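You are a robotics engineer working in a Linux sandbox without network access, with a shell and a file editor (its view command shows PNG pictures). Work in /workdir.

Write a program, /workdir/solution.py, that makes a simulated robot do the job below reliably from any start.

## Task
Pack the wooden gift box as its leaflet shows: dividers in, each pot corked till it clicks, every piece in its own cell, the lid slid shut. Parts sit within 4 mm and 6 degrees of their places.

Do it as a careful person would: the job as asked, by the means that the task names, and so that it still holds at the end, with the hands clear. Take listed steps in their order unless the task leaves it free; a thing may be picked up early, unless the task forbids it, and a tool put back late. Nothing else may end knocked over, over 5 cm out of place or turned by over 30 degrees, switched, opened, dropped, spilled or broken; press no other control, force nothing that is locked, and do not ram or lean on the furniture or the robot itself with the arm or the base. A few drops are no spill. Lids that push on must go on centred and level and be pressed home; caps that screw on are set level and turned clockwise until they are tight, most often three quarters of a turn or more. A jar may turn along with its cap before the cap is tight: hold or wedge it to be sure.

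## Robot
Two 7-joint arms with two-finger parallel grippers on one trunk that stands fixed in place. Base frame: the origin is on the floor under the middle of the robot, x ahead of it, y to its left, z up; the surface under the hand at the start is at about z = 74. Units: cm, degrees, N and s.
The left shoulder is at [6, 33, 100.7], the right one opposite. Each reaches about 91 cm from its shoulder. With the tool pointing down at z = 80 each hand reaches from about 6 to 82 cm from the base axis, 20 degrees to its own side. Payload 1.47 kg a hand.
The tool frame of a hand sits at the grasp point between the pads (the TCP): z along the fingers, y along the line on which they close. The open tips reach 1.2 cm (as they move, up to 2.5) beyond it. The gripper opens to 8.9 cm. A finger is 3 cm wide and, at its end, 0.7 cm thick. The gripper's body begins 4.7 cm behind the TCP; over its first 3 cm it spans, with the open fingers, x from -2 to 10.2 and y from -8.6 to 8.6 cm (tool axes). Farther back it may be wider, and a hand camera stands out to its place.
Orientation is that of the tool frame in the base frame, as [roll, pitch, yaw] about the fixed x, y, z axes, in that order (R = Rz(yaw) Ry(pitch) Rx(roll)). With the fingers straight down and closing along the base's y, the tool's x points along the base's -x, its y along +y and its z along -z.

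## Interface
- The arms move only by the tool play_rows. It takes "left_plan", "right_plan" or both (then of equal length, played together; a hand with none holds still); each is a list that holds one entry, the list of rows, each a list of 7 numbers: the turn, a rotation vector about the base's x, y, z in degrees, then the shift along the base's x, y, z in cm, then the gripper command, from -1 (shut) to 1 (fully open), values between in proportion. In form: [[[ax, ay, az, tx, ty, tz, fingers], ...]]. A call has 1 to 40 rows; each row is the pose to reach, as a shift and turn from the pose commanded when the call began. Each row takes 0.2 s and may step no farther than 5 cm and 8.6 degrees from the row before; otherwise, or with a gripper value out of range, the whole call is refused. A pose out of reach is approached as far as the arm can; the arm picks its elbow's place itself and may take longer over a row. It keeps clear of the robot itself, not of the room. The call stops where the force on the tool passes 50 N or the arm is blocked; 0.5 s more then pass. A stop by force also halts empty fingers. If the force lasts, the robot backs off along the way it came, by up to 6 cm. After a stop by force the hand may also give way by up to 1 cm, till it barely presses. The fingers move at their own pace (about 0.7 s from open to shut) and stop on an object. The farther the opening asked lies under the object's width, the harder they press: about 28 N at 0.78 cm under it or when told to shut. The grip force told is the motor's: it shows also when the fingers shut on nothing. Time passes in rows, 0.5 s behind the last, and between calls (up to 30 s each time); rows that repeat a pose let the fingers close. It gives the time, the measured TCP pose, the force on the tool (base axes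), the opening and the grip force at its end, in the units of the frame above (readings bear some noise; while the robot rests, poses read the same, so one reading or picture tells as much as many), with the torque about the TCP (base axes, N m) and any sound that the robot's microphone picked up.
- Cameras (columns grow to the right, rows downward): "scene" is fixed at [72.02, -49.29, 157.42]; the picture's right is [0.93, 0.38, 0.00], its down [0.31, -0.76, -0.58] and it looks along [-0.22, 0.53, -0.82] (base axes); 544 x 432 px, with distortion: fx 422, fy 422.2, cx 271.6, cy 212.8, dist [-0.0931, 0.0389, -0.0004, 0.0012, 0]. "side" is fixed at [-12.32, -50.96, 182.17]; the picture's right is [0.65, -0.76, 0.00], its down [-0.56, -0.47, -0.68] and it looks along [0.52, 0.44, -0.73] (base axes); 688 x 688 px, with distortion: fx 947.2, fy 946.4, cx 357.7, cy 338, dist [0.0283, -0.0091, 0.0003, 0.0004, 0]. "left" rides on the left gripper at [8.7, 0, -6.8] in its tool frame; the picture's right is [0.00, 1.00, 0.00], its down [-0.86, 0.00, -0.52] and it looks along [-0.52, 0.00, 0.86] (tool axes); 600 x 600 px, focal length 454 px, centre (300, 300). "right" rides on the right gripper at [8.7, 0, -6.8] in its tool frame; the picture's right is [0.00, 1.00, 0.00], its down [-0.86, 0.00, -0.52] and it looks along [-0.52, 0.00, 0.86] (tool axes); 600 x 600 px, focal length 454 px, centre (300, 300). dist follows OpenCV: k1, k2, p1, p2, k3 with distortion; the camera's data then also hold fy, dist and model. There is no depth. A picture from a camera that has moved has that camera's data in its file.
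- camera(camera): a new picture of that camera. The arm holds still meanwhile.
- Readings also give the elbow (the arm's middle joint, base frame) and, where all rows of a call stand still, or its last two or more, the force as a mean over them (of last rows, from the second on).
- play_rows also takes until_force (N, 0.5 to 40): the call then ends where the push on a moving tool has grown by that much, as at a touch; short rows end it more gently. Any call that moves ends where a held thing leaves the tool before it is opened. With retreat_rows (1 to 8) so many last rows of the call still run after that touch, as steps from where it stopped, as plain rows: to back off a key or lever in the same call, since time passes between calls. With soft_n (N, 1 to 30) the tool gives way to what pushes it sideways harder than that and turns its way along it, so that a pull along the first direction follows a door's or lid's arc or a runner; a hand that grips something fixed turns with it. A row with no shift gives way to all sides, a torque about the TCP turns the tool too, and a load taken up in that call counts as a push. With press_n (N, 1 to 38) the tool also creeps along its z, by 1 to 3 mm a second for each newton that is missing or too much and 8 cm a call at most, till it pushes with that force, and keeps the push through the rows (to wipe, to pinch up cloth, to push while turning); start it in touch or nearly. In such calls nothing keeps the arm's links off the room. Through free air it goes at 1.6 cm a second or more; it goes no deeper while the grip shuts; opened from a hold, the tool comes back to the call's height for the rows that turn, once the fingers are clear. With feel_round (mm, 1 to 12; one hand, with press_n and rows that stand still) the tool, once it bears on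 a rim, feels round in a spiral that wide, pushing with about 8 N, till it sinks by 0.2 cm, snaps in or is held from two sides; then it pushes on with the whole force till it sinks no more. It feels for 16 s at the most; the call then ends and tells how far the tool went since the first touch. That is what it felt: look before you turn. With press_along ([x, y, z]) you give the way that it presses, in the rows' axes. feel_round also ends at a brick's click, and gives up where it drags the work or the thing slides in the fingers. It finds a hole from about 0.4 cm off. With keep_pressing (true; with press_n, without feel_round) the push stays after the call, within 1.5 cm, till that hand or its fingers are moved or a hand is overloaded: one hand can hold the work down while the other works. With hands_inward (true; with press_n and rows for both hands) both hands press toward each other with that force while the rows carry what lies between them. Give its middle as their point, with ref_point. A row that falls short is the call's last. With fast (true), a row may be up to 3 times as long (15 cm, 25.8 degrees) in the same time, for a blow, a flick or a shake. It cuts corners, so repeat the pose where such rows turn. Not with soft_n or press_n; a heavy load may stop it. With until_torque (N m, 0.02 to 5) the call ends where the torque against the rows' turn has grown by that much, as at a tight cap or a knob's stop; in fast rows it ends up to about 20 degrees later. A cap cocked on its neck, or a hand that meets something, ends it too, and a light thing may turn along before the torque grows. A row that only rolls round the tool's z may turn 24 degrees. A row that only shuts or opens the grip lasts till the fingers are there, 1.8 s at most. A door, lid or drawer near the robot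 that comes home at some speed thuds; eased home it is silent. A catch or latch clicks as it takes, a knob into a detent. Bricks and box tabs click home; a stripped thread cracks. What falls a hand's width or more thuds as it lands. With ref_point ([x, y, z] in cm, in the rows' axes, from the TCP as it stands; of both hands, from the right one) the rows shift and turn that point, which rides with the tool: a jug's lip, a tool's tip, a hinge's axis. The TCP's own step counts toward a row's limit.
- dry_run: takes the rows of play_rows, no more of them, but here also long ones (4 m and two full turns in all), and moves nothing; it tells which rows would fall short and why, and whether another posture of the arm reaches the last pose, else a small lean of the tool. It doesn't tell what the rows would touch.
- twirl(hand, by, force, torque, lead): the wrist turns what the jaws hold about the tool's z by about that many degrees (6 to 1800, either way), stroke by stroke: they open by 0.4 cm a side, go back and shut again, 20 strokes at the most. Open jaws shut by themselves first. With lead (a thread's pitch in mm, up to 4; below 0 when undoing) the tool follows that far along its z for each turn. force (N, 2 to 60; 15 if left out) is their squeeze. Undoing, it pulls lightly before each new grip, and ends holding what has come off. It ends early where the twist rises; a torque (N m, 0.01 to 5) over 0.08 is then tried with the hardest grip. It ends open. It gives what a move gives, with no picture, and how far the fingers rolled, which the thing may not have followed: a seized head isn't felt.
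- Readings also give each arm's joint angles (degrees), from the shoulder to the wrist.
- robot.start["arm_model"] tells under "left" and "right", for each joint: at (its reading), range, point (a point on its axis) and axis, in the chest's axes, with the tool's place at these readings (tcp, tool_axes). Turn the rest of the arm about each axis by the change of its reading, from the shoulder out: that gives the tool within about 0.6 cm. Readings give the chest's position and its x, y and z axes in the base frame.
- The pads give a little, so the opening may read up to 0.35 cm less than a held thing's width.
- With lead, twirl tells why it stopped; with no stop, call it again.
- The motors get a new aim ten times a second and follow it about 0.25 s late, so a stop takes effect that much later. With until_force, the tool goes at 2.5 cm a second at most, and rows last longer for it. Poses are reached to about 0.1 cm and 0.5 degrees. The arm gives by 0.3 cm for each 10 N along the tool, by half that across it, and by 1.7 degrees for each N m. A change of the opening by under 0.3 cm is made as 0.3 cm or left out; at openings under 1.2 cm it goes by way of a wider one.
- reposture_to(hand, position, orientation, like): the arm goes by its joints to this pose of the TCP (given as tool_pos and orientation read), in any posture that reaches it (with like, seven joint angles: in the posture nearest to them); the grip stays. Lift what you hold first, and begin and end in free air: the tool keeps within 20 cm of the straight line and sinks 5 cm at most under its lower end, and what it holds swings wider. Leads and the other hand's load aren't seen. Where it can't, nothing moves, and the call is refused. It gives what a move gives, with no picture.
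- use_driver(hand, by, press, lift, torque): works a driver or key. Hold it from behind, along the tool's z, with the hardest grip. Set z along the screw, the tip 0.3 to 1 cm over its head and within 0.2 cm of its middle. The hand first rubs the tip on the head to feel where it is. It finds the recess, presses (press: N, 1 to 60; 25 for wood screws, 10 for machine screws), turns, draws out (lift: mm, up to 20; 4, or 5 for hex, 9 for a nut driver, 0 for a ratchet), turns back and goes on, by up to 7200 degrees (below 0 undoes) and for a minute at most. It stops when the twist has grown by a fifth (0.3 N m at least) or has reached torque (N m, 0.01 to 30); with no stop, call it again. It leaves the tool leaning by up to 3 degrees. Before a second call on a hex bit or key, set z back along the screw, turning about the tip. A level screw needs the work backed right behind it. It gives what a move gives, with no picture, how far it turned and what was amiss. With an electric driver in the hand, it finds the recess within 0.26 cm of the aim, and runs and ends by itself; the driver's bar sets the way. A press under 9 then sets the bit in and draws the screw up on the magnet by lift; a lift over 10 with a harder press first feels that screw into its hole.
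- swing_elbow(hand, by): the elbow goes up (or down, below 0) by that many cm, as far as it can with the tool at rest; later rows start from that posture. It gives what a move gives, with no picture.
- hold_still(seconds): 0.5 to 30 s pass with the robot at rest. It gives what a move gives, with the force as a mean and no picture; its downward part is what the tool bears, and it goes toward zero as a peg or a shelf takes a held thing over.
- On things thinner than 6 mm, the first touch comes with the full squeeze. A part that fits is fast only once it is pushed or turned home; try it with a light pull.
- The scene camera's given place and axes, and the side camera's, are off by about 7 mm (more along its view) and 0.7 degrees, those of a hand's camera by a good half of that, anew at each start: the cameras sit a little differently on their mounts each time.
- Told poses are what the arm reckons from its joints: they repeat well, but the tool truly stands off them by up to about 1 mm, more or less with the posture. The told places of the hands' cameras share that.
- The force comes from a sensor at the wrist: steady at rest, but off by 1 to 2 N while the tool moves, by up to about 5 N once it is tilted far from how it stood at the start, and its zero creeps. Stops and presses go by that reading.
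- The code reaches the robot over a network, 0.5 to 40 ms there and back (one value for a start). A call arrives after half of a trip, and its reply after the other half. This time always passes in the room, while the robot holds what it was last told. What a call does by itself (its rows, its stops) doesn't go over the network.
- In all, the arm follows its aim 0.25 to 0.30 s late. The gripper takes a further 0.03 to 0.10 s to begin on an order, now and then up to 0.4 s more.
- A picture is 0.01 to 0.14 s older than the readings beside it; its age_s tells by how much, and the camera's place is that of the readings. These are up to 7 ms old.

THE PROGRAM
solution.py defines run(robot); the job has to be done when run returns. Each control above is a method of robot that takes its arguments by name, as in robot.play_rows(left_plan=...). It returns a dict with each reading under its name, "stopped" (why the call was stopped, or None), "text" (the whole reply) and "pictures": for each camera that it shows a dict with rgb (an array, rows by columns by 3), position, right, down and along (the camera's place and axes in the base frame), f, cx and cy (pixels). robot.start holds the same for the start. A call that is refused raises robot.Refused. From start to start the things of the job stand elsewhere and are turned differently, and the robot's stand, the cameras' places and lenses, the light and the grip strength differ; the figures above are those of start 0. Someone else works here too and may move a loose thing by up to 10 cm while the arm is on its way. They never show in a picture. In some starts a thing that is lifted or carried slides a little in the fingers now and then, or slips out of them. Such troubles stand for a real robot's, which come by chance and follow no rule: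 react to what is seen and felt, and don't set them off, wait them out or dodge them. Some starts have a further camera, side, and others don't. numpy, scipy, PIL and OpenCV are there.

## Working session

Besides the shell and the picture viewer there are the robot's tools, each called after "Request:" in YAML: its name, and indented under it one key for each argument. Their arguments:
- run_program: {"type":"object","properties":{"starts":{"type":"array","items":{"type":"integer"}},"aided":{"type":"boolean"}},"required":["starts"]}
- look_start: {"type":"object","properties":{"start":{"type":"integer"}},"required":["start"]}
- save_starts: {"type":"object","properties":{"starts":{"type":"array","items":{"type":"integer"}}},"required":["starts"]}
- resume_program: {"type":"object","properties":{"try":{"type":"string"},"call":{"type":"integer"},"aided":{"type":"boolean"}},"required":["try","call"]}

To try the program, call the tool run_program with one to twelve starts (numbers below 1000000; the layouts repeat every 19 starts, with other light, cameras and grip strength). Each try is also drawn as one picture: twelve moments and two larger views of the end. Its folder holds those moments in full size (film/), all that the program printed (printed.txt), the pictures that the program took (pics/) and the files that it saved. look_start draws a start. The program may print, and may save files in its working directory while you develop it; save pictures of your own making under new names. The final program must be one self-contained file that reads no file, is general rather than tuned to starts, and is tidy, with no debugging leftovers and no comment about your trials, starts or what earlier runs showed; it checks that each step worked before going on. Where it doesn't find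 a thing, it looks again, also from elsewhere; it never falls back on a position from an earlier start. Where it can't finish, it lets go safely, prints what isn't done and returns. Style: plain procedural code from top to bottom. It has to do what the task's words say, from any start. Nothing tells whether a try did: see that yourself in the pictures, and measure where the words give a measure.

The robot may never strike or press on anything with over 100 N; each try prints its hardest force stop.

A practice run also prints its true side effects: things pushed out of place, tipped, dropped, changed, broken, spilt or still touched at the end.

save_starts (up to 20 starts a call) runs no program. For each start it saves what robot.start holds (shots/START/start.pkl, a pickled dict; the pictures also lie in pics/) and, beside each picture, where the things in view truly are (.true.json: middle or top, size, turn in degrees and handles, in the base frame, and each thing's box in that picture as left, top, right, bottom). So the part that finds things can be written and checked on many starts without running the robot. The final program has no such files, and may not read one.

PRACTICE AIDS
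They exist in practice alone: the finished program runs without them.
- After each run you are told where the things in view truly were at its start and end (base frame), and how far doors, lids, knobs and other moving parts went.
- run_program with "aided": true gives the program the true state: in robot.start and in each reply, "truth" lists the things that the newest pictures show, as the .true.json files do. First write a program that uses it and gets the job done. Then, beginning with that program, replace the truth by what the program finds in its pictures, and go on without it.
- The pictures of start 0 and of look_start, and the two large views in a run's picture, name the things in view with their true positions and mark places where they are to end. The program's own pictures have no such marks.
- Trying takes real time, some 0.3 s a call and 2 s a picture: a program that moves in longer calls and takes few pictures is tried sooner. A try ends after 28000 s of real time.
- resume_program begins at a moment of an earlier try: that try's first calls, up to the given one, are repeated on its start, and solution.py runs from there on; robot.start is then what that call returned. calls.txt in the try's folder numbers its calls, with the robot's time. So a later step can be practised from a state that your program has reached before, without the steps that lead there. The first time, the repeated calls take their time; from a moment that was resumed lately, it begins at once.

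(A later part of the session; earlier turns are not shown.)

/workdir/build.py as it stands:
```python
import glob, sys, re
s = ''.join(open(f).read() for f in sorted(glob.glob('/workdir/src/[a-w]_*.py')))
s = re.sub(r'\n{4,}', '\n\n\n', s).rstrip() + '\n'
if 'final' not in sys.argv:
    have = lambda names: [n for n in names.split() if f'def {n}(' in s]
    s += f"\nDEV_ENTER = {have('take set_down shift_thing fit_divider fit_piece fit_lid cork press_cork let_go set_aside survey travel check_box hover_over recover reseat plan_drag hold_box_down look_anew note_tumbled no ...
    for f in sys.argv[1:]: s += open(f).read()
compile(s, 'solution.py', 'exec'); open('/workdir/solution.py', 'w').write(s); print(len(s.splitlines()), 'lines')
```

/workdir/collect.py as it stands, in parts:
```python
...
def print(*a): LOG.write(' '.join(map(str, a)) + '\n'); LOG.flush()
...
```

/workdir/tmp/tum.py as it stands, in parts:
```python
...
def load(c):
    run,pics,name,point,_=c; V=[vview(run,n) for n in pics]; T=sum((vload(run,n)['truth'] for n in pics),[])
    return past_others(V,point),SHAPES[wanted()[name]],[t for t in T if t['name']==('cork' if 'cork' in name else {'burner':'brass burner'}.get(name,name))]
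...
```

Request:
run_program:
  starts: [200,201,202,203,204,205,206,207,208,209]
  aided: false

```text
start 200: the program ran to its end; ended at 1078 s after 592 calls; force stops 0; side effects: none; picture: runs/021_start200/film.png
truly, at the start (base frame, cm): gift box middle [65.3, -9.5, 77.7], turned 8.0 degrees; long divider middle [61.5, 14.1, 76.1], turned 0.0 degrees; short divider middle [61.5, 10.5, 76.1], turned 0.0 degrees; short divider middle [61.5, 6.9, 76.1], turned 0.0 degrees; red pot middle [42.9, -10.7, 76.2], turned 178.0 degrees; green pot middle [42.7, 1.6, 76.2], turned -157.0 degrees; purple pot middle [50.8, 0.9, 76.2], turned 49.0 degrees; yellow pot middle [45.5, 11.2, 76.2], turned 12.0 degrees; brass burner middle [72.5, -29.5, 76.8], turned -3.0 degrees; match holder middle [47.0, -30.5, 76.8], turned -67.0 degrees; sliding lid middle [60.4, -33.1, 75.0], turned -85.0 degrees; cork middle [49.8, -22.2, 75.0], turned 175.0 degrees; cork middle [50.2, -16.3, 75.0], turned 84.0 degrees; cork middle [47.9, -37.5, 75.0], turned -152.0 degrees; cork middle [49.0, -9.4, 75.0], turned 155.0 degrees; pin tamper middle [62.5, -51.0, 77.5], turned 0.0 degrees
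truly, at the end (base frame, cm): gift box middle [58.0, -6.1, 77.7], turned 68.0 degrees; long divider middle [58.0, -6.1, 76.3], turned 68.0 degrees; short divider middle [57.0, -8.5, 76.3], turned -22.0 degrees; short divider middle [59.0, -3.6, 76.3], turned 158.0 degrees; red pot middle [53.5, -10.0, 76.8], turned -174.0 degrees; green pot middle [57.6, -0.1, 76.8], turned -146.0 degrees; purple pot middle [62.5, -2.1, 76.8], turned 97.0 degrees; yellow pot middle [58.4, -11.9, 76.8], turned 22.0 degrees; brass burner middle [60.4, -7.1, 77.4], turned 19.0 degrees; match holder middle [55.5, -5.0, 77.4], turned -19.0 degrees; sliding lid middle [58.0, -5.9, 81.6], turned 68.0 degrees; cork middle [58.4, -11.9, 79.4], turned -141.0 degrees; cork middle [57.6, -0.1, 79.4], turned 165.0 degrees; cork middle [62.5, -2.1, 79.4], turned -74.0 degrees; cork middle [53.5, -10.0, 79.4], turned 13.0 degrees; mould half middle [42.3, -55.0, 76.3], turned -90.0 degrees
truly, parts that move: mailer front wall turns from 90 (shut) to 0 (open) degrees: 0 at the start, 0 to 0 on the way, 0 at the end
Looking again: the box is not where it was.
Looking again: the burner slipped out of the fingers.
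Looking again: the lid slipped out of the fingers.
The box is packed and shut.

start 201: the program ran to its end; ended at 791 s after 450 calls; force stops 0; side effects: none; picture: runs/021_start201/film.png
truly, at the start (base frame, cm): gift box middle [60.1, 15.0, 77.7], turned -91.0 degrees; long divider middle [66.5, 34.1, 76.1], turned 0.0 degrees; short divider middle [66.5, 30.5, 76.1], turned 0.0 degrees; short divider middle [66.5, 26.9, 76.1], turned 0.0 degrees; red pot middle [44.7, 20.7, 76.2], turned 61.0 degrees; green pot middle [53.0, 28.4, 76.2], turned -81.0 degrees; purple pot middle [50.9, 38.3, 76.2], turned -80.0 degrees; yellow pot middle [74.3, 15.0, 76.2], turned -24.0 degrees; brass burner middle [78.0, 5.8, 76.8], turned 53.0 degrees; match holder middle [60.3, -6.4, 76.8], turned 162.0 degrees; sliding lid middle [76.7, -14.6, 75.0], turned -128.0 degrees; cork middle [63.2, 0.3, 75.0], turned -20.0 degrees; cork middle [48.0, 2.6, 75.0], turned 26.0 degrees; cork middle [67.9, 2.3, 75.0], turned 1.0 degrees; cork middle [54.3, 1.6, 75.0], turned -93.0 degrees; pin tamper middle [67.5, -31.0, 77.5], turned 0.0 degrees
truly, at the end (base frame, cm): gift box middle [60.4, 14.4, 77.7], turned -91.0 degrees; long divider middle [60.4, 14.4, 76.3], turned -91.0 degrees; short divider middle [60.4, 17.0, 76.3], turned -1.0 degrees; short divider middle [60.3, 11.8, 76.3], turned -1.0 degrees; red pot middle [63.1, 19.6, 76.8], turned 152.0 degrees; green pot middle [62.7, 8.9, 76.8], turned -1.0 degrees; purple pot middle [57.6, 9.1, 76.8], turned -9.0 degrees; yellow pot middle [57.8, 19.7, 76.8], turned 65.0 degrees; brass burner middle [57.8, 14.4, 77.4], turned 12.0 degrees; match holder middle [62.9, 14.3, 77.4], turned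 -109.0 degrees; sliding lid middle [60.3, 14.1, 81.6], turned -91.0 degrees; cork middle [57.8, 19.7, 79.4], turned 98.0 degrees; cork middle [63.1, 19.6, 79.4], turned -173.0 degrees; cork middle [57.6, 9.1, 79.4], turned -30.0 degrees; cork middle [62.7, 8.9, 79.4], turned 7.0 degrees; filling plate middle [47.0, -57.0, 74.5], turned -90.0 degrees
truly, parts that move: mailer right front ear turns from 90 (shut) to 0 (open) degrees: -0 at the start, -0 to -0 on the way, -0 at the end
Looking again: the lid is not where it was.
The box is packed and shut.

start 202: the program ran to its end; ended at 687 s after 379 calls; force stops 0; side effects: none; picture: runs/021_start202/film.png
truly, at the start (base frame, cm): gift box middle [66.9, 2.9, 77.7], turned -177.0 degrees; long divider middle [61.5, 29.1, 76.1], turned 0.0 degrees; short divider middle [61.5, 25.5, 76.1], turned 0.0 degrees; short divider middle [61.5, 21.9, 76.1], turned 0.0 degrees; red pot middle [44.8, 4.8, 76.2], turned -176.0 degrees; green pot middle [48.6, 27.7, 76.2], turned 46.0 degrees; purple pot middle [51.6, 17.4, 76.2], turned -55.0 degrees; yellow pot middle [40.1, 32.5, 76.2], turned 163.0 degrees; brass burner middle [47.3, -11.2, 76.8], turned 116.0 degrees; match holder middle [42.0, -25.7, 76.8], turned 110.0 degrees; sliding lid middle [61.0, -19.7, 75.0], turned -101.0 degrees; cork middle [36.8, 4.7, 75.0], turned -100.0 degrees; cork middle [49.5, -2.8, 75.0], turned -40.0 degrees; cork middle [53.2, 8.4, 75.0], turned -145.0 degrees; cork middle [40.9, -10.5, 75.0], turned -100.0 degrees; sandal packet middle [48.5, 40.5, 75.1], turned -87.0 degrees
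truly, at the end (base frame, cm): gift box middle [62.5, 2.4, 77.7], turned -117.0 degrees; long divider middle [62.5, 2.4, 76.3], turned -117.0 degrees; short divider middle [63.7, 4.7, 76.3], turned -27.0 degrees; short divider middle [61.3, 0.0, 76.3], turned -27.0 degrees; red pot middle [67.1, 5.8, 76.8], turned -113.0 degrees; green pot middle [62.5, -3.6, 76.8], turned 103.0 degrees; purple pot middle [57.8, -1.2, 76.8], turned 8.0 degrees; yellow pot middle [62.6, 8.3, 76.8], turned -146.0 degrees; brass burner middle [60.3, 3.5, 77.4], turned -152.0 degrees; match holder middle [64.9, 1.2, 77.4], turned 143.0 degrees; sliding lid middle [62.4, 2.2, 81.6], turned -117.0 degrees; cork middle [67.1, 5.8, 79.4], turned -116.0 degrees; cork middle [62.5, -3.6, 79.4], turned 106.0 degrees; cork middle [62.6, 8.3, 79.4], turned 55.0 degrees; cork middle [57.8, -1.2, 79.4], turned -120.0 degrees; mould half middle [42.3, -40.0, 76.3], turned -90.0 degrees
truly, parts that move: mailer right front ear turns from 90 (shut) to 0 (open) degrees: -0 at the start, -0 to -0 on the way, -0 at the end
The box is packed and shut.

start 203: the program ran to its end; ended at 768 s after 424 calls; force stops 0; side effects: none; picture: runs/021_start203/film.png
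truly, at the start (base frame, cm): gift box middle [66.6, -5.3, 77.7], turned -102.0 degrees; long divider middle [66.5, 14.1, 76.1], turned 0.0 degrees; short divider middle [66.5, 10.5, 76.1], turned 0.0 degrees; short divider middle [66.5, 6.9, 76.1], turned 0.0 degrees; red pot middle [47.6, 5.4, 76.2], turned -105.0 degrees; green pot middle [45.1, 15.5, 76.2], turned -154.0 degrees; purple pot middle [55.0, -26.7, 76.2], turned -57.0 degrees; yellow pot middle [55.1, -34.9, 76.2], turned -115.0 degrees; brass burner middle [51.5, -6.1, 76.8], turned 65.0 degrees; match holder middle [47.6, -19.5, 76.8], turned -26.0 degrees; sliding lid middle [70.0, -34.9, 75.0], turned 0.0 degrees; cork middle [64.8, -21.9, 75.0], turned -87.0 degrees; cork middle [47.7, -33.9, 75.0], turned -71.0 degrees; cork middle [54.2, -13.7, 75.0], turned -173.0 degrees; cork middle [49.3, -41.3, 75.0], turned -172.0 degrees; sandal packet middle [53.5, 25.5, 75.1], turned -87.0 degrees
truly, at the end (base frame, cm): gift box middle [58.2, -5.7, 77.7], turned -102.0 degrees; long divider middle [58.2, -5.7, 76.3], turned 79.0 degrees; short divider middle [58.7, -3.1, 76.3], turned -11.0 degrees; short divider middle [57.7, -8.3, 76.3], turned -11.0 degrees; red pot middle [61.9, -1.1, 76.8], turned -86.0 degrees; green pot middle [59.7, -11.3, 76.8], turned -157.0 degrees; purple pot middle [54.5, -10.4, 76.8], turned 4.0 degrees; yellow pot middle [56.7, 0.0, 76.8], turned -46.0 degrees; brass burner middle [55.7, -5.1, 77.4], turned 84.0 degrees; match holder middle [60.9, -6.1, 77.4], turned 23.0 degrees; sliding lid middle [58.1, -5.9, 81.6], turned -102.0 degrees; cork middle [61.9, -1.1, 79.4], turned -38.0 degrees; cork middle [59.7, -11.3, 79.4], turned -55.0 degrees; cork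 middle [54.5, -10.4, 79.4], turned -112.0 degrees; cork middle [56.7, 0.0, 79.4], turned -93.0 degrees; mould half middle [47.3, -55.0, 76.3], turned -90.0 degrees
truly, parts that move: mailer right front ear turns from 90 (shut) to 0 (open) degrees: -0 at the start, -0 to -0 on the way, -0 at the end
The box is packed and shut.

start 204: the program ran to its end; ended at 720 s after 393 calls; force stops 0; side effects: none; picture: runs/021_start204/film.png
truly, at the start (base frame, cm): gift box middle [64.5, 9.3, 77.7], turned -63.0 degrees; long divider middle [61.5, 29.1, 76.1], turned 0.0 degrees; short divider middle [61.5, 25.5, 76.1], turned 0.0 degrees; short divider middle [61.5, 21.9, 76.1], turned 0.0 degrees; red pot middle [48.4, 18.5, 76.2], turned -120.0 degrees; green pot middle [42.3, 29.4, 76.2], turned -119.0 degrees; purple pot middle [50.4, 0.1, 76.2], turned 116.0 degrees; yellow pot middle [42.3, -7.6, 76.2], turned -14.0 degrees; brass burner middle [39.8, -24.3, 76.8], turned 19.0 degrees; match holder middle [52.0, -18.7, 76.8], turned -20.0 degrees; sliding lid middle [67.0, -20.4, 75.0], turned -68.0 degrees; cork middle [53.9, -10.4, 75.0], turned -81.0 degrees; cork middle [51.8, -27.6, 75.0], turned -82.0 degrees; cork middle [46.5, -26.6, 75.0], turned 136.0 degrees; cork middle [49.9, 8.4, 75.0], turned 142.0 degrees; mould half middle [42.3, -40.0, 76.3], turned -90.0 degrees
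truly, at the end (base frame, cm): gift box middle [62.1, 8.4, 77.7], turned -76.0 degrees; long divider middle [62.1, 8.4, 76.3], turned -76.0 degrees; short divider middle [61.4, 10.9, 76.3], turned 14.0 degrees; short divider middle [62.7, 5.9, 76.3], turned 14.0 degrees; red pot middle [63.5, 14.2, 76.8], turned 166.0 degrees; green pot middle [65.9, 4.2, 76.8], turned 159.0 degrees; purple pot middle [61.0, 2.6, 76.8], turned 39.0 degrees; yellow pot middle [58.2, 12.8, 76.8], turned -59.0 degrees; brass burner middle [59.5, 7.7, 77.4], turned -17.0 degrees; match holder middle [64.7, 9.0, 77.4], turned -66.0 degrees; sliding lid middle [62.1, 8.2, 81.6], turned -76.0 degrees; cork middle [65.9, 4.2, 79.4], turned -121.0 degrees; cork middle [61.0, 2.6, 79.4], turned -120.0 degrees; cork middle [58.2, 12.8, 79.4], turned 59.0 degrees; cork middle [63.5, 14.2, 79.4], turned 129.0 degrees; mould half middle [42.3, -40.0, 76.3], turned -90.0 degrees
truly, parts that move: mailer right inner wall turns from 90 (shut) to 0 (open) degrees: 0 at the start, 0 to 0 on the way, 0 at the end
The box is packed and shut.

start 205: the program ran to its end; ended at 672 s after 365 calls; force stops 0; side effects: none; picture: runs/021_start205/film.png
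truly, at the start (base frame, cm): gift box middle [63.4, 2.1, 77.7], turned -98.0 degrees; long divider middle [61.5, 24.1, 76.1], turned 0.0 degrees; short divider middle [61.5, 20.5, 76.1], turned 0.0 degrees; short divider middle [61.5, 16.9, 76.1], turned 0.0 degrees; red pot middle [43.6, 8.4, 76.2], turned 60.0 degrees; green pot middle [40.3, 16.2, 76.2], turned -154.0 degrees; purple pot middle [47.4, 17.4, 76.2], turned 97.0 degrees; yellow pot middle [51.8, 9.8, 76.2], turned -75.0 degrees; brass burner middle [45.8, -28.9, 76.8], turned 21.0 degrees; match holder middle [44.3, -13.4, 76.8], turned -60.0 degrees; sliding lid middle [66.2, -25.9, 75.0], turned 40.0 degrees; cork middle [40.7, -1.3, 75.0], turned 94.0 degrees; cork middle [39.5, -23.2, 75.0], turned 19.0 degrees; cork middle [51.6, 1.8, 75.0], turned 154.0 degrees; cork middle [49.5, -6.0, 75.0], turned 141.0 degrees; sandal packet middle [48.5, 35.5, 75.1], turned -87.0 degrees
truly, at the end (base frame, cm): gift box middle [63.7, 2.4, 77.7], turned -97.0 degrees; long divider middle [63.8, 2.4, 76.3], turned -97.0 degrees; short divider middle [64.1, 5.0, 76.3], turned -7.0 degrees; short divider middle [63.4, -0.2, 76.3], turned -7.0 degrees; red pot middle [67.1, 7.3, 76.8], turned 142.0 degrees; green pot middle [65.7, -3.1, 76.8], turned -152.0 degrees; purple pot middle [60.3, -2.6, 76.8], turned -177.0 degrees; yellow pot middle [61.8, 7.9, 76.8], turned -21.0 degrees; brass burner middle [61.2, 2.8, 77.4], turned 84.0 degrees; match holder middle [66.4, 2.1, 77.4], turned -118.0 degrees; sliding lid middle [63.7, 2.2, 81.6], turned -97.0 degrees; cork middle [67.1, 7.3, 79.4], turned -153.0 degrees; cork middle [60.3, -2.6, 79.4], turned 125.0 degrees; cork middle [65.7, -3.1, 79.4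], turned -33.0 degrees; cork middle [61.8, 7.9, 79.4], turned -115.0 degrees; mould half middle [42.3, -45.0, 76.3], turned -90.0 degrees
truly, parts that move: mailer right front ear turns from 90 (shut) to 0 (open) degrees: -0 at the start, -0 to -0 on the way, -0 at the end
The box is packed and shut.

start 206: the program ran to its end; ended at 718 s after 389 calls; force stops 0; side effects: none; picture: runs/021_start206/film.png
truly, at the start (base frame, cm): gift box middle [65.0, 4.4, 77.7], turned -126.0 degrees; long divider middle [66.5, 24.1, 76.1], turned 0.0 degrees; short divider middle [66.5, 20.5, 76.1], turned 0.0 degrees; short divider middle [66.5, 16.9, 76.1], turned 0.0 degrees; red pot middle [49.6, 14.1, 76.2], turned -107.0 degrees; green pot middle [53.3, 26.4, 76.2], turned -62.0 degrees; purple pot middle [43.3, 29.7, 76.2], turned -130.0 degrees; yellow pot middle [50.1, 0.1, 76.2], turned 47.0 degrees; brass burner middle [52.4, -11.3, 76.8], turned -80.0 degrees; match holder middle [52.0, -22.7, 76.8], turned -11.0 degrees; sliding lid middle [70.6, -26.6, 75.0], turned 149.0 degrees; cork middle [51.2, -34.6, 75.0], turned 19.0 degrees; cork middle [41.6, -8.4, 75.0], turned -169.0 degrees; cork middle [49.3, 7.1, 75.0], turned -141.0 degrees; cork middle [45.0, -15.2, 75.0], turned -160.0 degrees; sandal packet middle [53.5, 35.5, 75.1], turned -87.0 degrees
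truly, at the end (base frame, cm): gift box middle [62.4, 2.6, 77.7], turned -103.0 degrees; long divider middle [62.4, 2.5, 76.3], turned -103.0 degrees; short divider middle [63.1, 5.1, 76.3], turned -13.0 degrees; short divider middle [61.9, 0.0, 76.3], turned -13.0 degrees; red pot middle [66.2, 7.1, 76.8], turned -31.0 degrees; green pot middle [63.9, -3.3, 76.8], turned 3.0 degrees; purple pot middle [58.6, -2.0, 76.8], turned -66.0 degrees; yellow pot middle [61.1, 8.3, 76.8], turned 61.0 degrees; brass burner middle [60.0, 3.2, 77.4], turned 26.0 degrees; match holder middle [65.0, 2.0, 77.4], turned 36.0 degrees; sliding lid middle [62.3, 2.3, 81.6], turned -103.0 degrees; cork middle [58.6, -2.0, 79.4], turned 33.0 degrees; cork middle [63.9, -3.3, 79.4], turned -143.0 degrees; cork middle [66.2, 7.1, 79.4], turned 86.0 degrees; cork middle [61.1, 8.3, 79.4], turned -165.0 degrees; mould half middle [47.3, -45.0, 76.3], turned -90.0 degrees
truly, parts that move: mailer right front ear turns from 90 (shut) to 0 (open) degrees: -0 at the start, -0 to -0 on the way, -0 at the end
The box is packed and shut.

start 207: the program ran to its end; ended at 662 s after 359 calls; force stops 0; side effects: none; picture: runs/021_start207/film.png
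truly, at the start (base frame, cm): gift box middle [55.5, 13.3, 77.7], turned 82.0 degrees; long divider middle [56.5, 34.1, 76.1], turned 0.0 degrees; short divider middle [56.5, 30.5, 76.1], turned 0.0 degrees; short divider middle [56.5, 26.9, 76.1], turned 0.0 degrees; red pot middle [44.1, 33.5, 76.2], turned -107.0 degrees; green pot middle [67.2, 24.8, 76.2], turned -88.0 degrees; purple pot middle [34.5, 28.5, 76.2], turned -92.0 degrees; yellow pot middle [42.4, 17.3, 76.2], turned 0.0 degrees; brass burner middle [42.9, -24.4, 76.8], turned -163.0 degrees; match holder middle [35.0, -6.1, 76.8], turned 113.0 degrees; sliding lid middle [57.9, -10.1, 75.0], turned -121.0 degrees; cork middle [39.2, 4.7, 75.0], turned 80.0 degrees; cork middle [43.1, -15.5, 75.0], turned 63.0 degrees; cork middle [33.2, 8.4, 75.0], turned 20.0 degrees; cork middle [44.7, -0.5, 75.0], turned -51.0 degrees; sandal packet middle [43.5, 45.5, 75.1], turned -87.0 degrees
truly, at the end (base frame, cm): gift box middle [55.6, 13.3, 77.7], turned 82.0 degrees; long divider middle [55.7, 13.3, 76.3], turned 82.0 degrees; short divider middle [55.3, 10.7, 76.3], turned -8.0 degrees; short divider middle [56.1, 15.9, 76.3], turned -8.0 degrees; red pot middle [52.3, 8.5, 76.8], turned -46.0 degrees; green pot middle [53.7, 18.8, 76.8], turned -93.0 degrees; purple pot middle [59.0, 18.2, 76.8], turned -22.0 degrees; yellow pot middle [57.5, 7.6, 76.8], turned 83.0 degrees; brass burner middle [58.4, 12.9, 77.4], turned -51.0 degrees; match holder middle [53.1, 13.6, 77.4], turned -124.0 degrees; sliding lid middle [55.7, 13.5, 81.6], turned 82.0 degrees; cork middle [57.5, 7.6, 79.4], turned -168.0 degrees; cork middle [59.0, 18.2, 79.4], turned -177.0 degrees; cork middle [52.3, 8.5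, 79.4], turned 21.0 degrees; cork middle [53.7, 18.8, 79.4], turned 53.0 degrees; filling plate middle [37.0, -57.0, 74.5], turned -90.0 degrees
The box is packed and shut.

start 208: the program ran to its end; ended at 762 s after 417 calls; force stops 0; side effects: none; picture: runs/021_start208/film.png
truly, at the start (base frame, cm): gift box middle [61.4, 17.5, 77.7], turned 2.0 degrees; long divider middle [61.5, 34.1, 76.1], turned 0.0 degrees; short divider middle [61.5, 30.5, 76.1], turned 0.0 degrees; short divider middle [61.5, 26.9, 76.1], turned 0.0 degrees; red pot middle [54.9, 5.5, 76.2], turned 51.0 degrees; green pot middle [48.3, 32.1, 76.2], turned 50.0 degrees; purple pot middle [44.4, 21.8, 76.2], turned -165.0 degrees; yellow pot middle [47.2, 11.1, 76.2], turned 55.0 degrees; brass burner middle [49.3, -5.7, 76.8], turned 7.0 degrees; match holder middle [71.0, 3.8, 76.8], turned -78.0 degrees; sliding lid middle [62.7, -15.8, 75.0], turned 10.0 degrees; cork middle [47.3, -22.6, 75.0], turned 24.0 degrees; cork middle [62.2, 4.0, 75.0], turned -111.0 degrees; cork middle [41.1, -20.8, 75.0], turned -56.0 degrees; cork middle [43.1, -4.0, 75.0], turned -35.0 degrees; sandal packet middle [48.5, 45.5, 75.1], turned -87.0 degrees
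truly, at the end (base frame, cm): gift box middle [60.0, 12.0, 77.7], turned 61.0 degrees; long divider middle [60.0, 12.0, 76.3], turned 61.0 degrees; short divider middle [58.7, 9.6, 76.3], turned 151.0 degrees; short divider middle [61.3, 14.3, 76.3], turned 151.0 degrees; red pot middle [55.2, 8.6, 76.8], turned 114.0 degrees; green pot middle [60.2, 18.0, 76.8], turned 99.0 degrees; purple pot middle [64.9, 15.4, 76.8], turned -102.0 degrees; yellow pot middle [59.8, 6.0, 76.8], turned 55.0 degrees; brass burner middle [62.5, 10.7, 77.4], turned 98.0 degrees; match holder middle [57.7, 13.3, 77.4], turned -17.0 degrees; sliding lid middle [60.1, 12.2, 81.6], turned 61.0 degrees; cork middle [64.9, 15.4, 79.4], turned 136.0 degrees; cork middle [55.2, 8.6, 79.4], turned -76.0 degrees; cork middle [59.8, 6.0, 79.4], turned -37.0 degrees; cork middle [60.2, 18.0, 79.4], turned -36.0 degrees; filling plate middle [42.0, -57.0, 74.5], turned -90.0 degrees
truly, parts that move: mailer right front ear turns from 90 (shut) to 0 (open) degrees: -0 at the start, -0 to -0 on the way, -0 at the end
The box is packed and shut.

start 209: the program ran to its end; ended at 761 s after 427 calls; force stops 0; side effects: none; picture: runs/021_start209/film.png
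truly, at the start (base frame, cm): gift box middle [65.6, 8.0, 77.7], turned -81.0 degrees; long divider middle [61.5, 34.1, 76.1], turned 0.0 degrees; short divider middle [61.5, 30.5, 76.1], turned 0.0 degrees; short divider middle [61.5, 26.9, 76.1], turned 0.0 degrees; red pot middle [41.0, 29.0, 76.2], turned -111.0 degrees; green pot middle [40.1, 39.1, 76.2], turned 76.0 degrees; purple pot middle [48.8, 5.8, 76.2], turned -20.0 degrees; yellow pot middle [71.2, 23.2, 76.2], turned -39.0 degrees; brass burner middle [47.3, 19.6, 76.8], turned 104.0 degrees; match holder middle [49.2, -9.2, 76.8], turned -80.0 degrees; sliding lid middle [64.7, -15.7, 75.0], turned -63.0 degrees; cork middle [36.3, 10.9, 75.0], turned 9.0 degrees; cork middle [52.6, -3.3, 75.0], turned -170.0 degrees; cork middle [47.7, -15.2, 75.0], turned 53.0 degrees; cork middle [37.2, -3.3, 75.0], turned 59.0 degrees; sandal packet middle [48.5, 45.5, 75.1], turned -87.0 degrees
truly, at the end (base frame, cm): gift box middle [62.1, 8.4, 77.7], turned -81.0 degrees; long divider middle [62.2, 8.4, 76.3], turned -81.0 degrees; short divider middle [61.8, 11.0, 76.3], turned 9.0 degrees; short divider middle [62.6, 5.8, 76.3], turned 9.0 degrees; red pot middle [63.9, 14.0, 76.8], turned -21.0 degrees; green pot middle [65.6, 3.4, 76.8], turned 121.0 degrees; purple pot middle [60.3, 2.7, 76.8], turned -100.0 degrees; yellow pot middle [58.7, 13.2, 76.8], turned -27.0 degrees; brass burner middle [59.6, 8.0, 77.4], turned 24.0 degrees; match holder middle [64.7, 8.8, 77.4], turned -130.0 degrees; sliding lid middle [62.1, 8.2, 81.6], turned -81.0 degrees; cork middle [63.9, 14.0, 79.4], turned 29.0 degrees; cork middle [58.7, 13.2, 79.4], turned -109.0 degrees; cork middle [60.3, 2.7, 79.4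], turned -98.0 degrees; cork middle [65.6, 3.4, 79.4], turned 53.0 degrees; filling plate middle [42.0, -57.0, 74.5], turned -90.0 degrees
truly, parts that move: mailer right front ear turns from 90 (shut) to 0 (open) degrees: -0 at the start, -0 to -0 on the way, -0 at the end
Looking again: the cork 1 is not where it was.
The box is packed and shut.
```

```bash
cd /workdir; ls runs/021_start200 runs/021_start200/film; cat > tmp/chk.py <<'E'
import numpy as np,sys
# rows: start box(x y yaw) long(x y yaw) short short red green purple yellow burner match lid(x y yaw)
W=[(0,0),(2.65,0),(2.65,0),(-5.3,2.65),(5.3,2.65),(5.3,-2.65),(-5.3,-2.65),(0,-2.65),(0,2.65),(0.2,0)]
N='long short short red green purple yellow burner match lid'.split()
for l in open(sys.argv[1]):
    p=[np.array(k.split(),float) for k in l.split(',')]; s=int(p[0][0]); b=p[1]; a=np.radians(b[2]); R=np.array([[np.cos(a),np.sin(a)],[-np.sin(a),np.cos(a)]])
    E=[];A=[]
    for q,w,n in zip(p[2:],W,N):
        e=R@(q[:2]-b[:2])
        if n=='short': e[0]=abs(e[0])
        E.append(np.linalg.norm(e-w))
        if len(q)>2: A.append(abs((q[2]-b[2]+45)%90-45))
    print(s,'worst %.2f'%max(E),N[int(np.argmax(E))],'angle',max(A),np.round(E,2))
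E
cat > tmp/r021.txt <<'E'
200,58.0 -6.1 68,58.0 -6.1 68,57.0 -8.5 -22,59.0 -3.6 158,53.5 -10.0,57.6 -0.1,62.5 -2.1,58.4 -11.9,60.4 -7.1,55.5 -5.0,58.0 -5.9 68
201,60.4 14.4 -91,60.4 14.4 -91,60.4 17.0 -1,60.3 11.8 -1,63.1 19.6,62.7 8.9,57.6 9.1,57.8 19.7,57.8 14.4,62.9 14.3,60.3 14.1 -91
202,62.5 2.4 -117,62.5 2.4 -117,63.7 4.7 -27,61.3 0.0 -27,67.1 5.8,62.5 -3.6,57.8 -1.2,62.6 8.3,60.3 3.5,64.9 1.2,62.4 2.2 -117
203,58.2 -5.7 -102,58.2 -5.7 79,58.7 -3.1 -11,57.7 -8.3 -11,61.9 -1.1,59.7 -11.3,54.5 -10.4,56.7 0.0,55.7 -5.1,60.9 -6.1,58.1 -5.9 -102
204,62.1 8.4 -76,62.1 8.4 -76,61.4 10.9 14,62.7 5.9 14,63.5 14.2,65.9 4.2,61.0 2.6,58.2 12.8,59.5 7.7,64.7 9.0,62.1 8.2 -76
205,63.7 2.4 -97,63.8 2.4 -97,64.1 5.0 -7,63.4 -0.2 -7,67.1 7.3,65.7 -3.1,60.3 -2.6,61.8 7.9,61.2 2.8,66.4 2.1,63.7 2.2 -97
206,62.4 2.6 -103,62.4 2.5 -103,63.1 5.1 -13,61.9 0.0 -13,66.2 7.1,63.9 -3.3,58.6 -2.0,61.1 8.3,60.0 3.2,65.0 2.0,62.3 2.3 -103
207,55.6 13.3 82,55.7 13.3 82,55.3 10.7 -8,56.1 15.9 -8,52.3 8.5,53.7 18.8,59.0 18.2,57.5 7.6,58.4 12.9,53.1 13.6,55.7 13.5 82
208,60.0 12.0 61,60.0 12.0 61,58.7 9.6 151,61.3 14.3 151,55.2 8.6,60.2 18.0,64.9 15.4,59.8 6.0,62.5 10.7,57.7 13.3,60.1 12.2 61
209,62.1 8.4 -81,62.2 8.4 -81,61.8 11.0 9,62.6 5.8 9,63.9 14.0,65.6 3.4,60.3 2.7,58.7 13.2,59.6 8.0,64.7 8.8,62.1 8.2 -81
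E
python3 tmp/chk.py tmp/r021.txt
```

```text
runs/021_start200:
calls.txt
film
film.png
pics
printed.txt
solution.py

runs/021_start200/film:
00_0s.png
01_36s.png
02_100s.png
03_125s.png
04_182s.png
05_257s.png
06_359s.png
07_498s.png
08_687s.png
09_810s.png
10_952s.png
11_1078s.png
200 worst 0.13 yellow angle 0.0 [0.   0.06 0.04 0.06 0.12 0.1  0.13 0.06 0.12 0.08]
201 worst 0.30 green angle 0.0 [0.   0.07 0.07 0.07 0.3  0.07 0.06 0.07 0.16 0.14]
202 worst 0.21 red angle 0.0 [0.   0.06 0.04 0.21 0.09 0.11 0.06 0.19 0.04 0.02]
203 worst 0.19 match angle 1.0 [0.   0.05 0.05 0.03 0.14 0.07 0.04 0.1  0.19 0.06]
204 worst 0.31 green angle 0.0 [0.   0.09 0.08 0.11 0.31 0.19 0.11 0.07 0.05 0.05]
205 worst 0.15 burner angle 0.0 [0.1  0.08 0.04 0.13 0.08 0.14 0.12 0.15 0.07 0.02]
206 worst 0.18 burner angle 0.0 [0.1  0.13 0.1  0.07 0.18 0.04 0.11 0.18 0.02 0.12]
207 worst 0.18 burner angle 0.0 [0.1  0.07 0.13 0.1  0.12 0.04 0.08 0.18 0.14 0.07]
208 worst 0.18 burner angle 0.0 [0.   0.08 0.02 0.1  0.1  0.05 0.1  0.18 0.02 0.03]
209 worst 0.19 green angle 0.0 [0.1  0.12 0.09 0.05 0.19 0.05 0.05 0.12 0.02 0.03]
```

View /workdir/runs/021_start200/film.png

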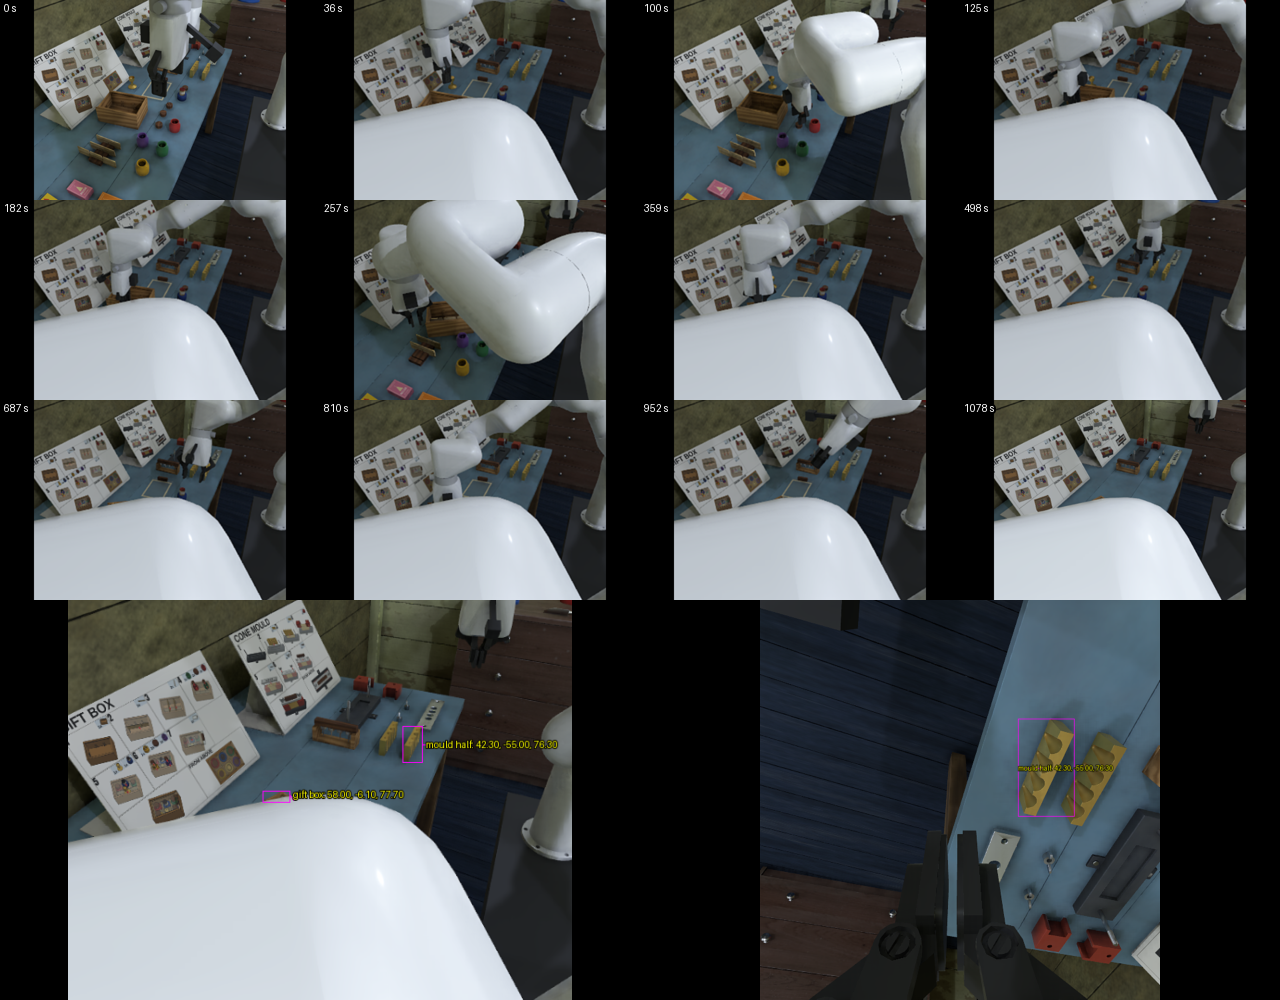

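```bash
cd /workdir && ls runs/021_start200/pics | tail -4; python3 - <<'E'
import glob
from PIL import Image
import numpy as np
W=Image.new('RGB',(5*300,2*300))
for k,r in enumerate(sorted(glob.glob('runs/021_*'))):
    f=sorted(glob.glob(r+'/pics/*.png'))[-1]
    a=np.asarray(Image.open(f).convert('RGB')).astype(float); a=(255*(a/230).clip(0,1)**.75).astype(np.uint8)
    W.paste(Image.fromarray(a).crop((50,0,550,500)).resize((300,300),Image.LANCZOS),(k%5*300,k//5*300))
W.save('tmp/o.png')
E
grep -c . runs/021_start200/calls.txt; grep -i -E 'heard|snap|thud' runs/021_start200/calls.txt | head
```

```text
642_left.json
642_left.png
645_left.json
645_left.png
592
```

View /workdir/tmp/o.png

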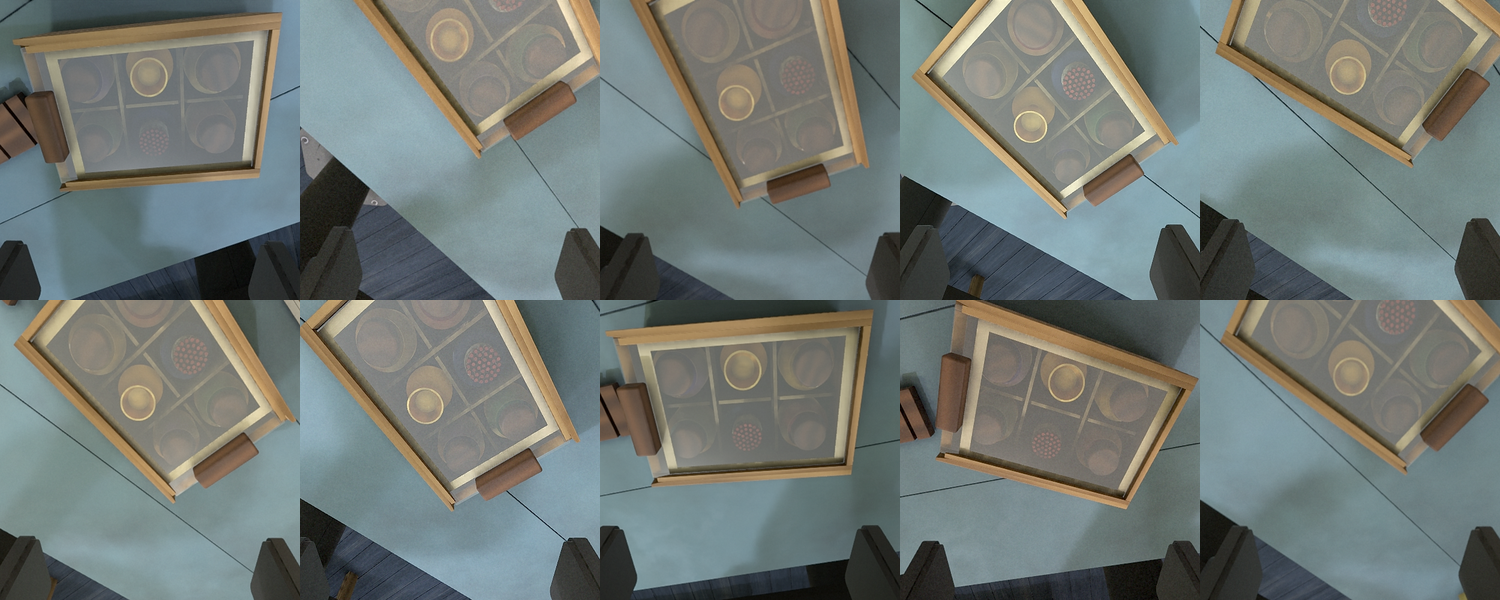

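```bash
cd /workdir && awk '$1>=551 && $1<=564' runs/020_start117/log.txt | cut -c1-200; grep ' end ' runs/020_start117/log.txt | grep -v cork; python3 - <<'E'
import pickle,glob,numpy as np
last=None
for f in sorted(glob.glob('runs/020_start117/v*.pkl')):
    d=pickle.load(open(f,'rb')); T={t['name']:t for t in d['truth']}
    if 'gift box' in T and 'green pot' in T and abs(T['green pot']['centre'][2]-76.8)<.2:
        b=T['gift box']; a=np.radians(b['yaw']); R=np.array([[np.cos(a),np.sin(a)],[-np.sin(a),np.cos(a)]])
        print(f[-8:],b['centre'],b['yaw'],T['green pot']['centre'],(R@(np.array(T['green pot']['centre'])-b['centre'])[:2]-(5.3,2.65)).round(2))
E
```

```text
 551.6       . 299 play l 22  [63.56 -3.74 90.70 y-191.7 t0.2] w 2.76 F [0.4, -0.3, -0.4] M [0.03, 0.06, -0.01] j [0, 0, 21]  
 551.6     pic 57 left
 551.6     HELD green pot [-0.06 -0.06  0.73] tilt 0 yaw -92.2
 551.6     fit ['box'] ([62.17 2.17 74.00 y-101.8 t0.0] 0.89) moved [0.12 0.03 0.15 0.  ] err [-0.03 -0.03  0.04] 0.2
 551.6     check_place . box -> 0.17
 552.7     . 301 play l 2 {'until_force': 12} [63.60 -3.51 90.67 y-191.7 t0.2] w 2.76 F [0.4, -0.5, -0.4] M [0.05, 0.05, -0.01] j [0, 0, 20]  
 558.1   . 302 play l 24 {'until_force': 5} [63.57 -3.53 83.43 y-191.7 t0.1] w 2.76 F [0.6, -0.3, -0.5] M [0.01, 0.08, 0.0] j [0, 0, 21]  
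 560.0   . 303 play l 7 {'until_force': 5} [63.63 -3.54 82.26 y-191.7 t0.4] w 2.76 F [0.9, -0.5, 0.5] M [0.02, 0.07, 0.0] j [0, 0, 20] stopped in row 7 (left hand): the force on the tool changed  
 560.0   feel left [63.61 -3.54 81.43 y-191.8 t0.1] 5 0.30 -> 0.83
 560.0   let_go left 0.50
 561.0     . 304 play l 1  [63.61 -3.55 82.23 y-191.7 t0.3] w 3.2 F [0.6, -0.3, 0.3] M [0.03, 0.08, -0.01] j [0, 0, 20]  
 562.4     . 305 play l 4  [63.63 -3.55 87.83 y-191.7 t0.4] w 3.2 F [0.4, -0.1, -0.1] M [0.0, 0.05, -0.03] j [0, 0, 20]  
 562.4 fit_piece burner
 562.4   take left burner [-0.00 -0.00 5.73 y90.0 t0.0] 2.75
 563.4     . 306 play l 1  [63.63 -3.55 87.81 y-191.7 t0.3] w 4.72 F [0.5, -0.1, 0.2] M [0.01, 0.07, -0.01] j [0, 0, 20]  
 563.4     hover_over left burner .
 563.4       travel left [45.59 15.76 84.23 y90.0 t0.0]
 791.0 end long divider [ 0.02 -0.1  -0.  ] 0
 791.0 end short divider [ 0.02 -0.05 -0.  ] 0
 791.0 end short divider [ 0.   -0.05 -0.  ] 0
 791.0 end sliding lid [ 0.11 -0.04 -0.05] 0
 791.0 end brass burner [0.01 0.2  0.  ] 0
 791.0 end match holder [-0.05 -0.    0.  ] 0
 791.0 end red pot [ 0.05 -0.09 -0.  ] 0
 791.0 end green pot [-0.05 -0.41 -0.  ] 0
 791.0 end yellow pot [-0.04 -0.12 -0.  ] 0
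 791.0 end purple pot [-0.01 -0.11 -0.  ] 0
v058.pkl [62.2, 2.2, 77.7] -102.0 [63.4, -3.4, 76.8] [-0.07 -0.31]
v059.pkl [62.2, 2.2, 77.7] -102.0 [63.4, -3.4, 76.8] [-0.07 -0.31]
v060.pkl [62.2, 2.2, 77.7] -102.0 [63.4, -3.4, 76.8] [-0.07 -0.31]
v061.pkl [62.2, 2.2, 77.7] -102.0 [63.4, -3.4, 76.8] [-0.07 -0.31]
v062.pkl [62.2, 2.2, 77.7] -102.0 [63.4, -3.4, 76.8] [-0.07 -0.31]
v063.pkl [62.2, 2.2, 77.7] -102.0 [63.4, -3.4, 76.8] [-0.07 -0.31]
v064.pkl [62.2, 2.2, 77.7] -102.0 [63.4, -3.4, 76.8] [-0.07 -0.31]
v065.pkl [62.2, 2.2, 77.7] -102.0 [63.4, -3.4, 76.8] [-0.07 -0.31]
v066.pkl [62.2, 2.2, 77.7] -102.0 [63.4, -3.4, 76.8] [-0.07 -0.31]
v067.pkl [62.2, 2.2, 77.7] -102.0 [63.4, -3.3, 76.8] [-0.17 -0.33]
v068.pkl [62.2, 2.2, 77.7] -102.0 [63.4, -3.3, 76.8] [-0.17 -0.33]
v069.pkl [62.2, 2.2, 77.7] -102.0 [63.4, -3.3, 76.8] [-0.17 -0.33]
v070.pkl [62.2, 2.2, 77.7] -102.0 [63.4, -3.3, 76.8] [-0.17 -0.33]
v071.pkl [62.2, 2.2, 77.7] -102.0 [63.4, -3.4, 76.8] [-0.07 -0.31]
v072.pkl [62.2, 2.2, 77.7] -102.0 [63.4, -3.4, 76.8] [-0.07 -0.31]
v073.pkl [62.2, 2.2, 77.7] -102.0 [63.4, -3.4, 76.8] [-0.07 -0.31]
v074.pkl [62.2, 2.2, 77.7] -102.0 [63.4, -3.4, 76.8] [-0.07 -0.31]
v075.pkl [62.2, 2.2, 77.7] -102.0 [63.4, -3.4, 76.8] [-0.07 -0.31]
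v076.pkl [62.6, 2.4, 77.7] -102.0 [63.7, -3.2, 76.8] [-0.05 -0.41]
v077.pkl [62.6, 2.4, 77.7] -102.0 [63.7, -3.2, 76.8] [-0.05 -0.41]
```

```bash
cd /workdir; python3 build.py
```

```text
2061 lines
```

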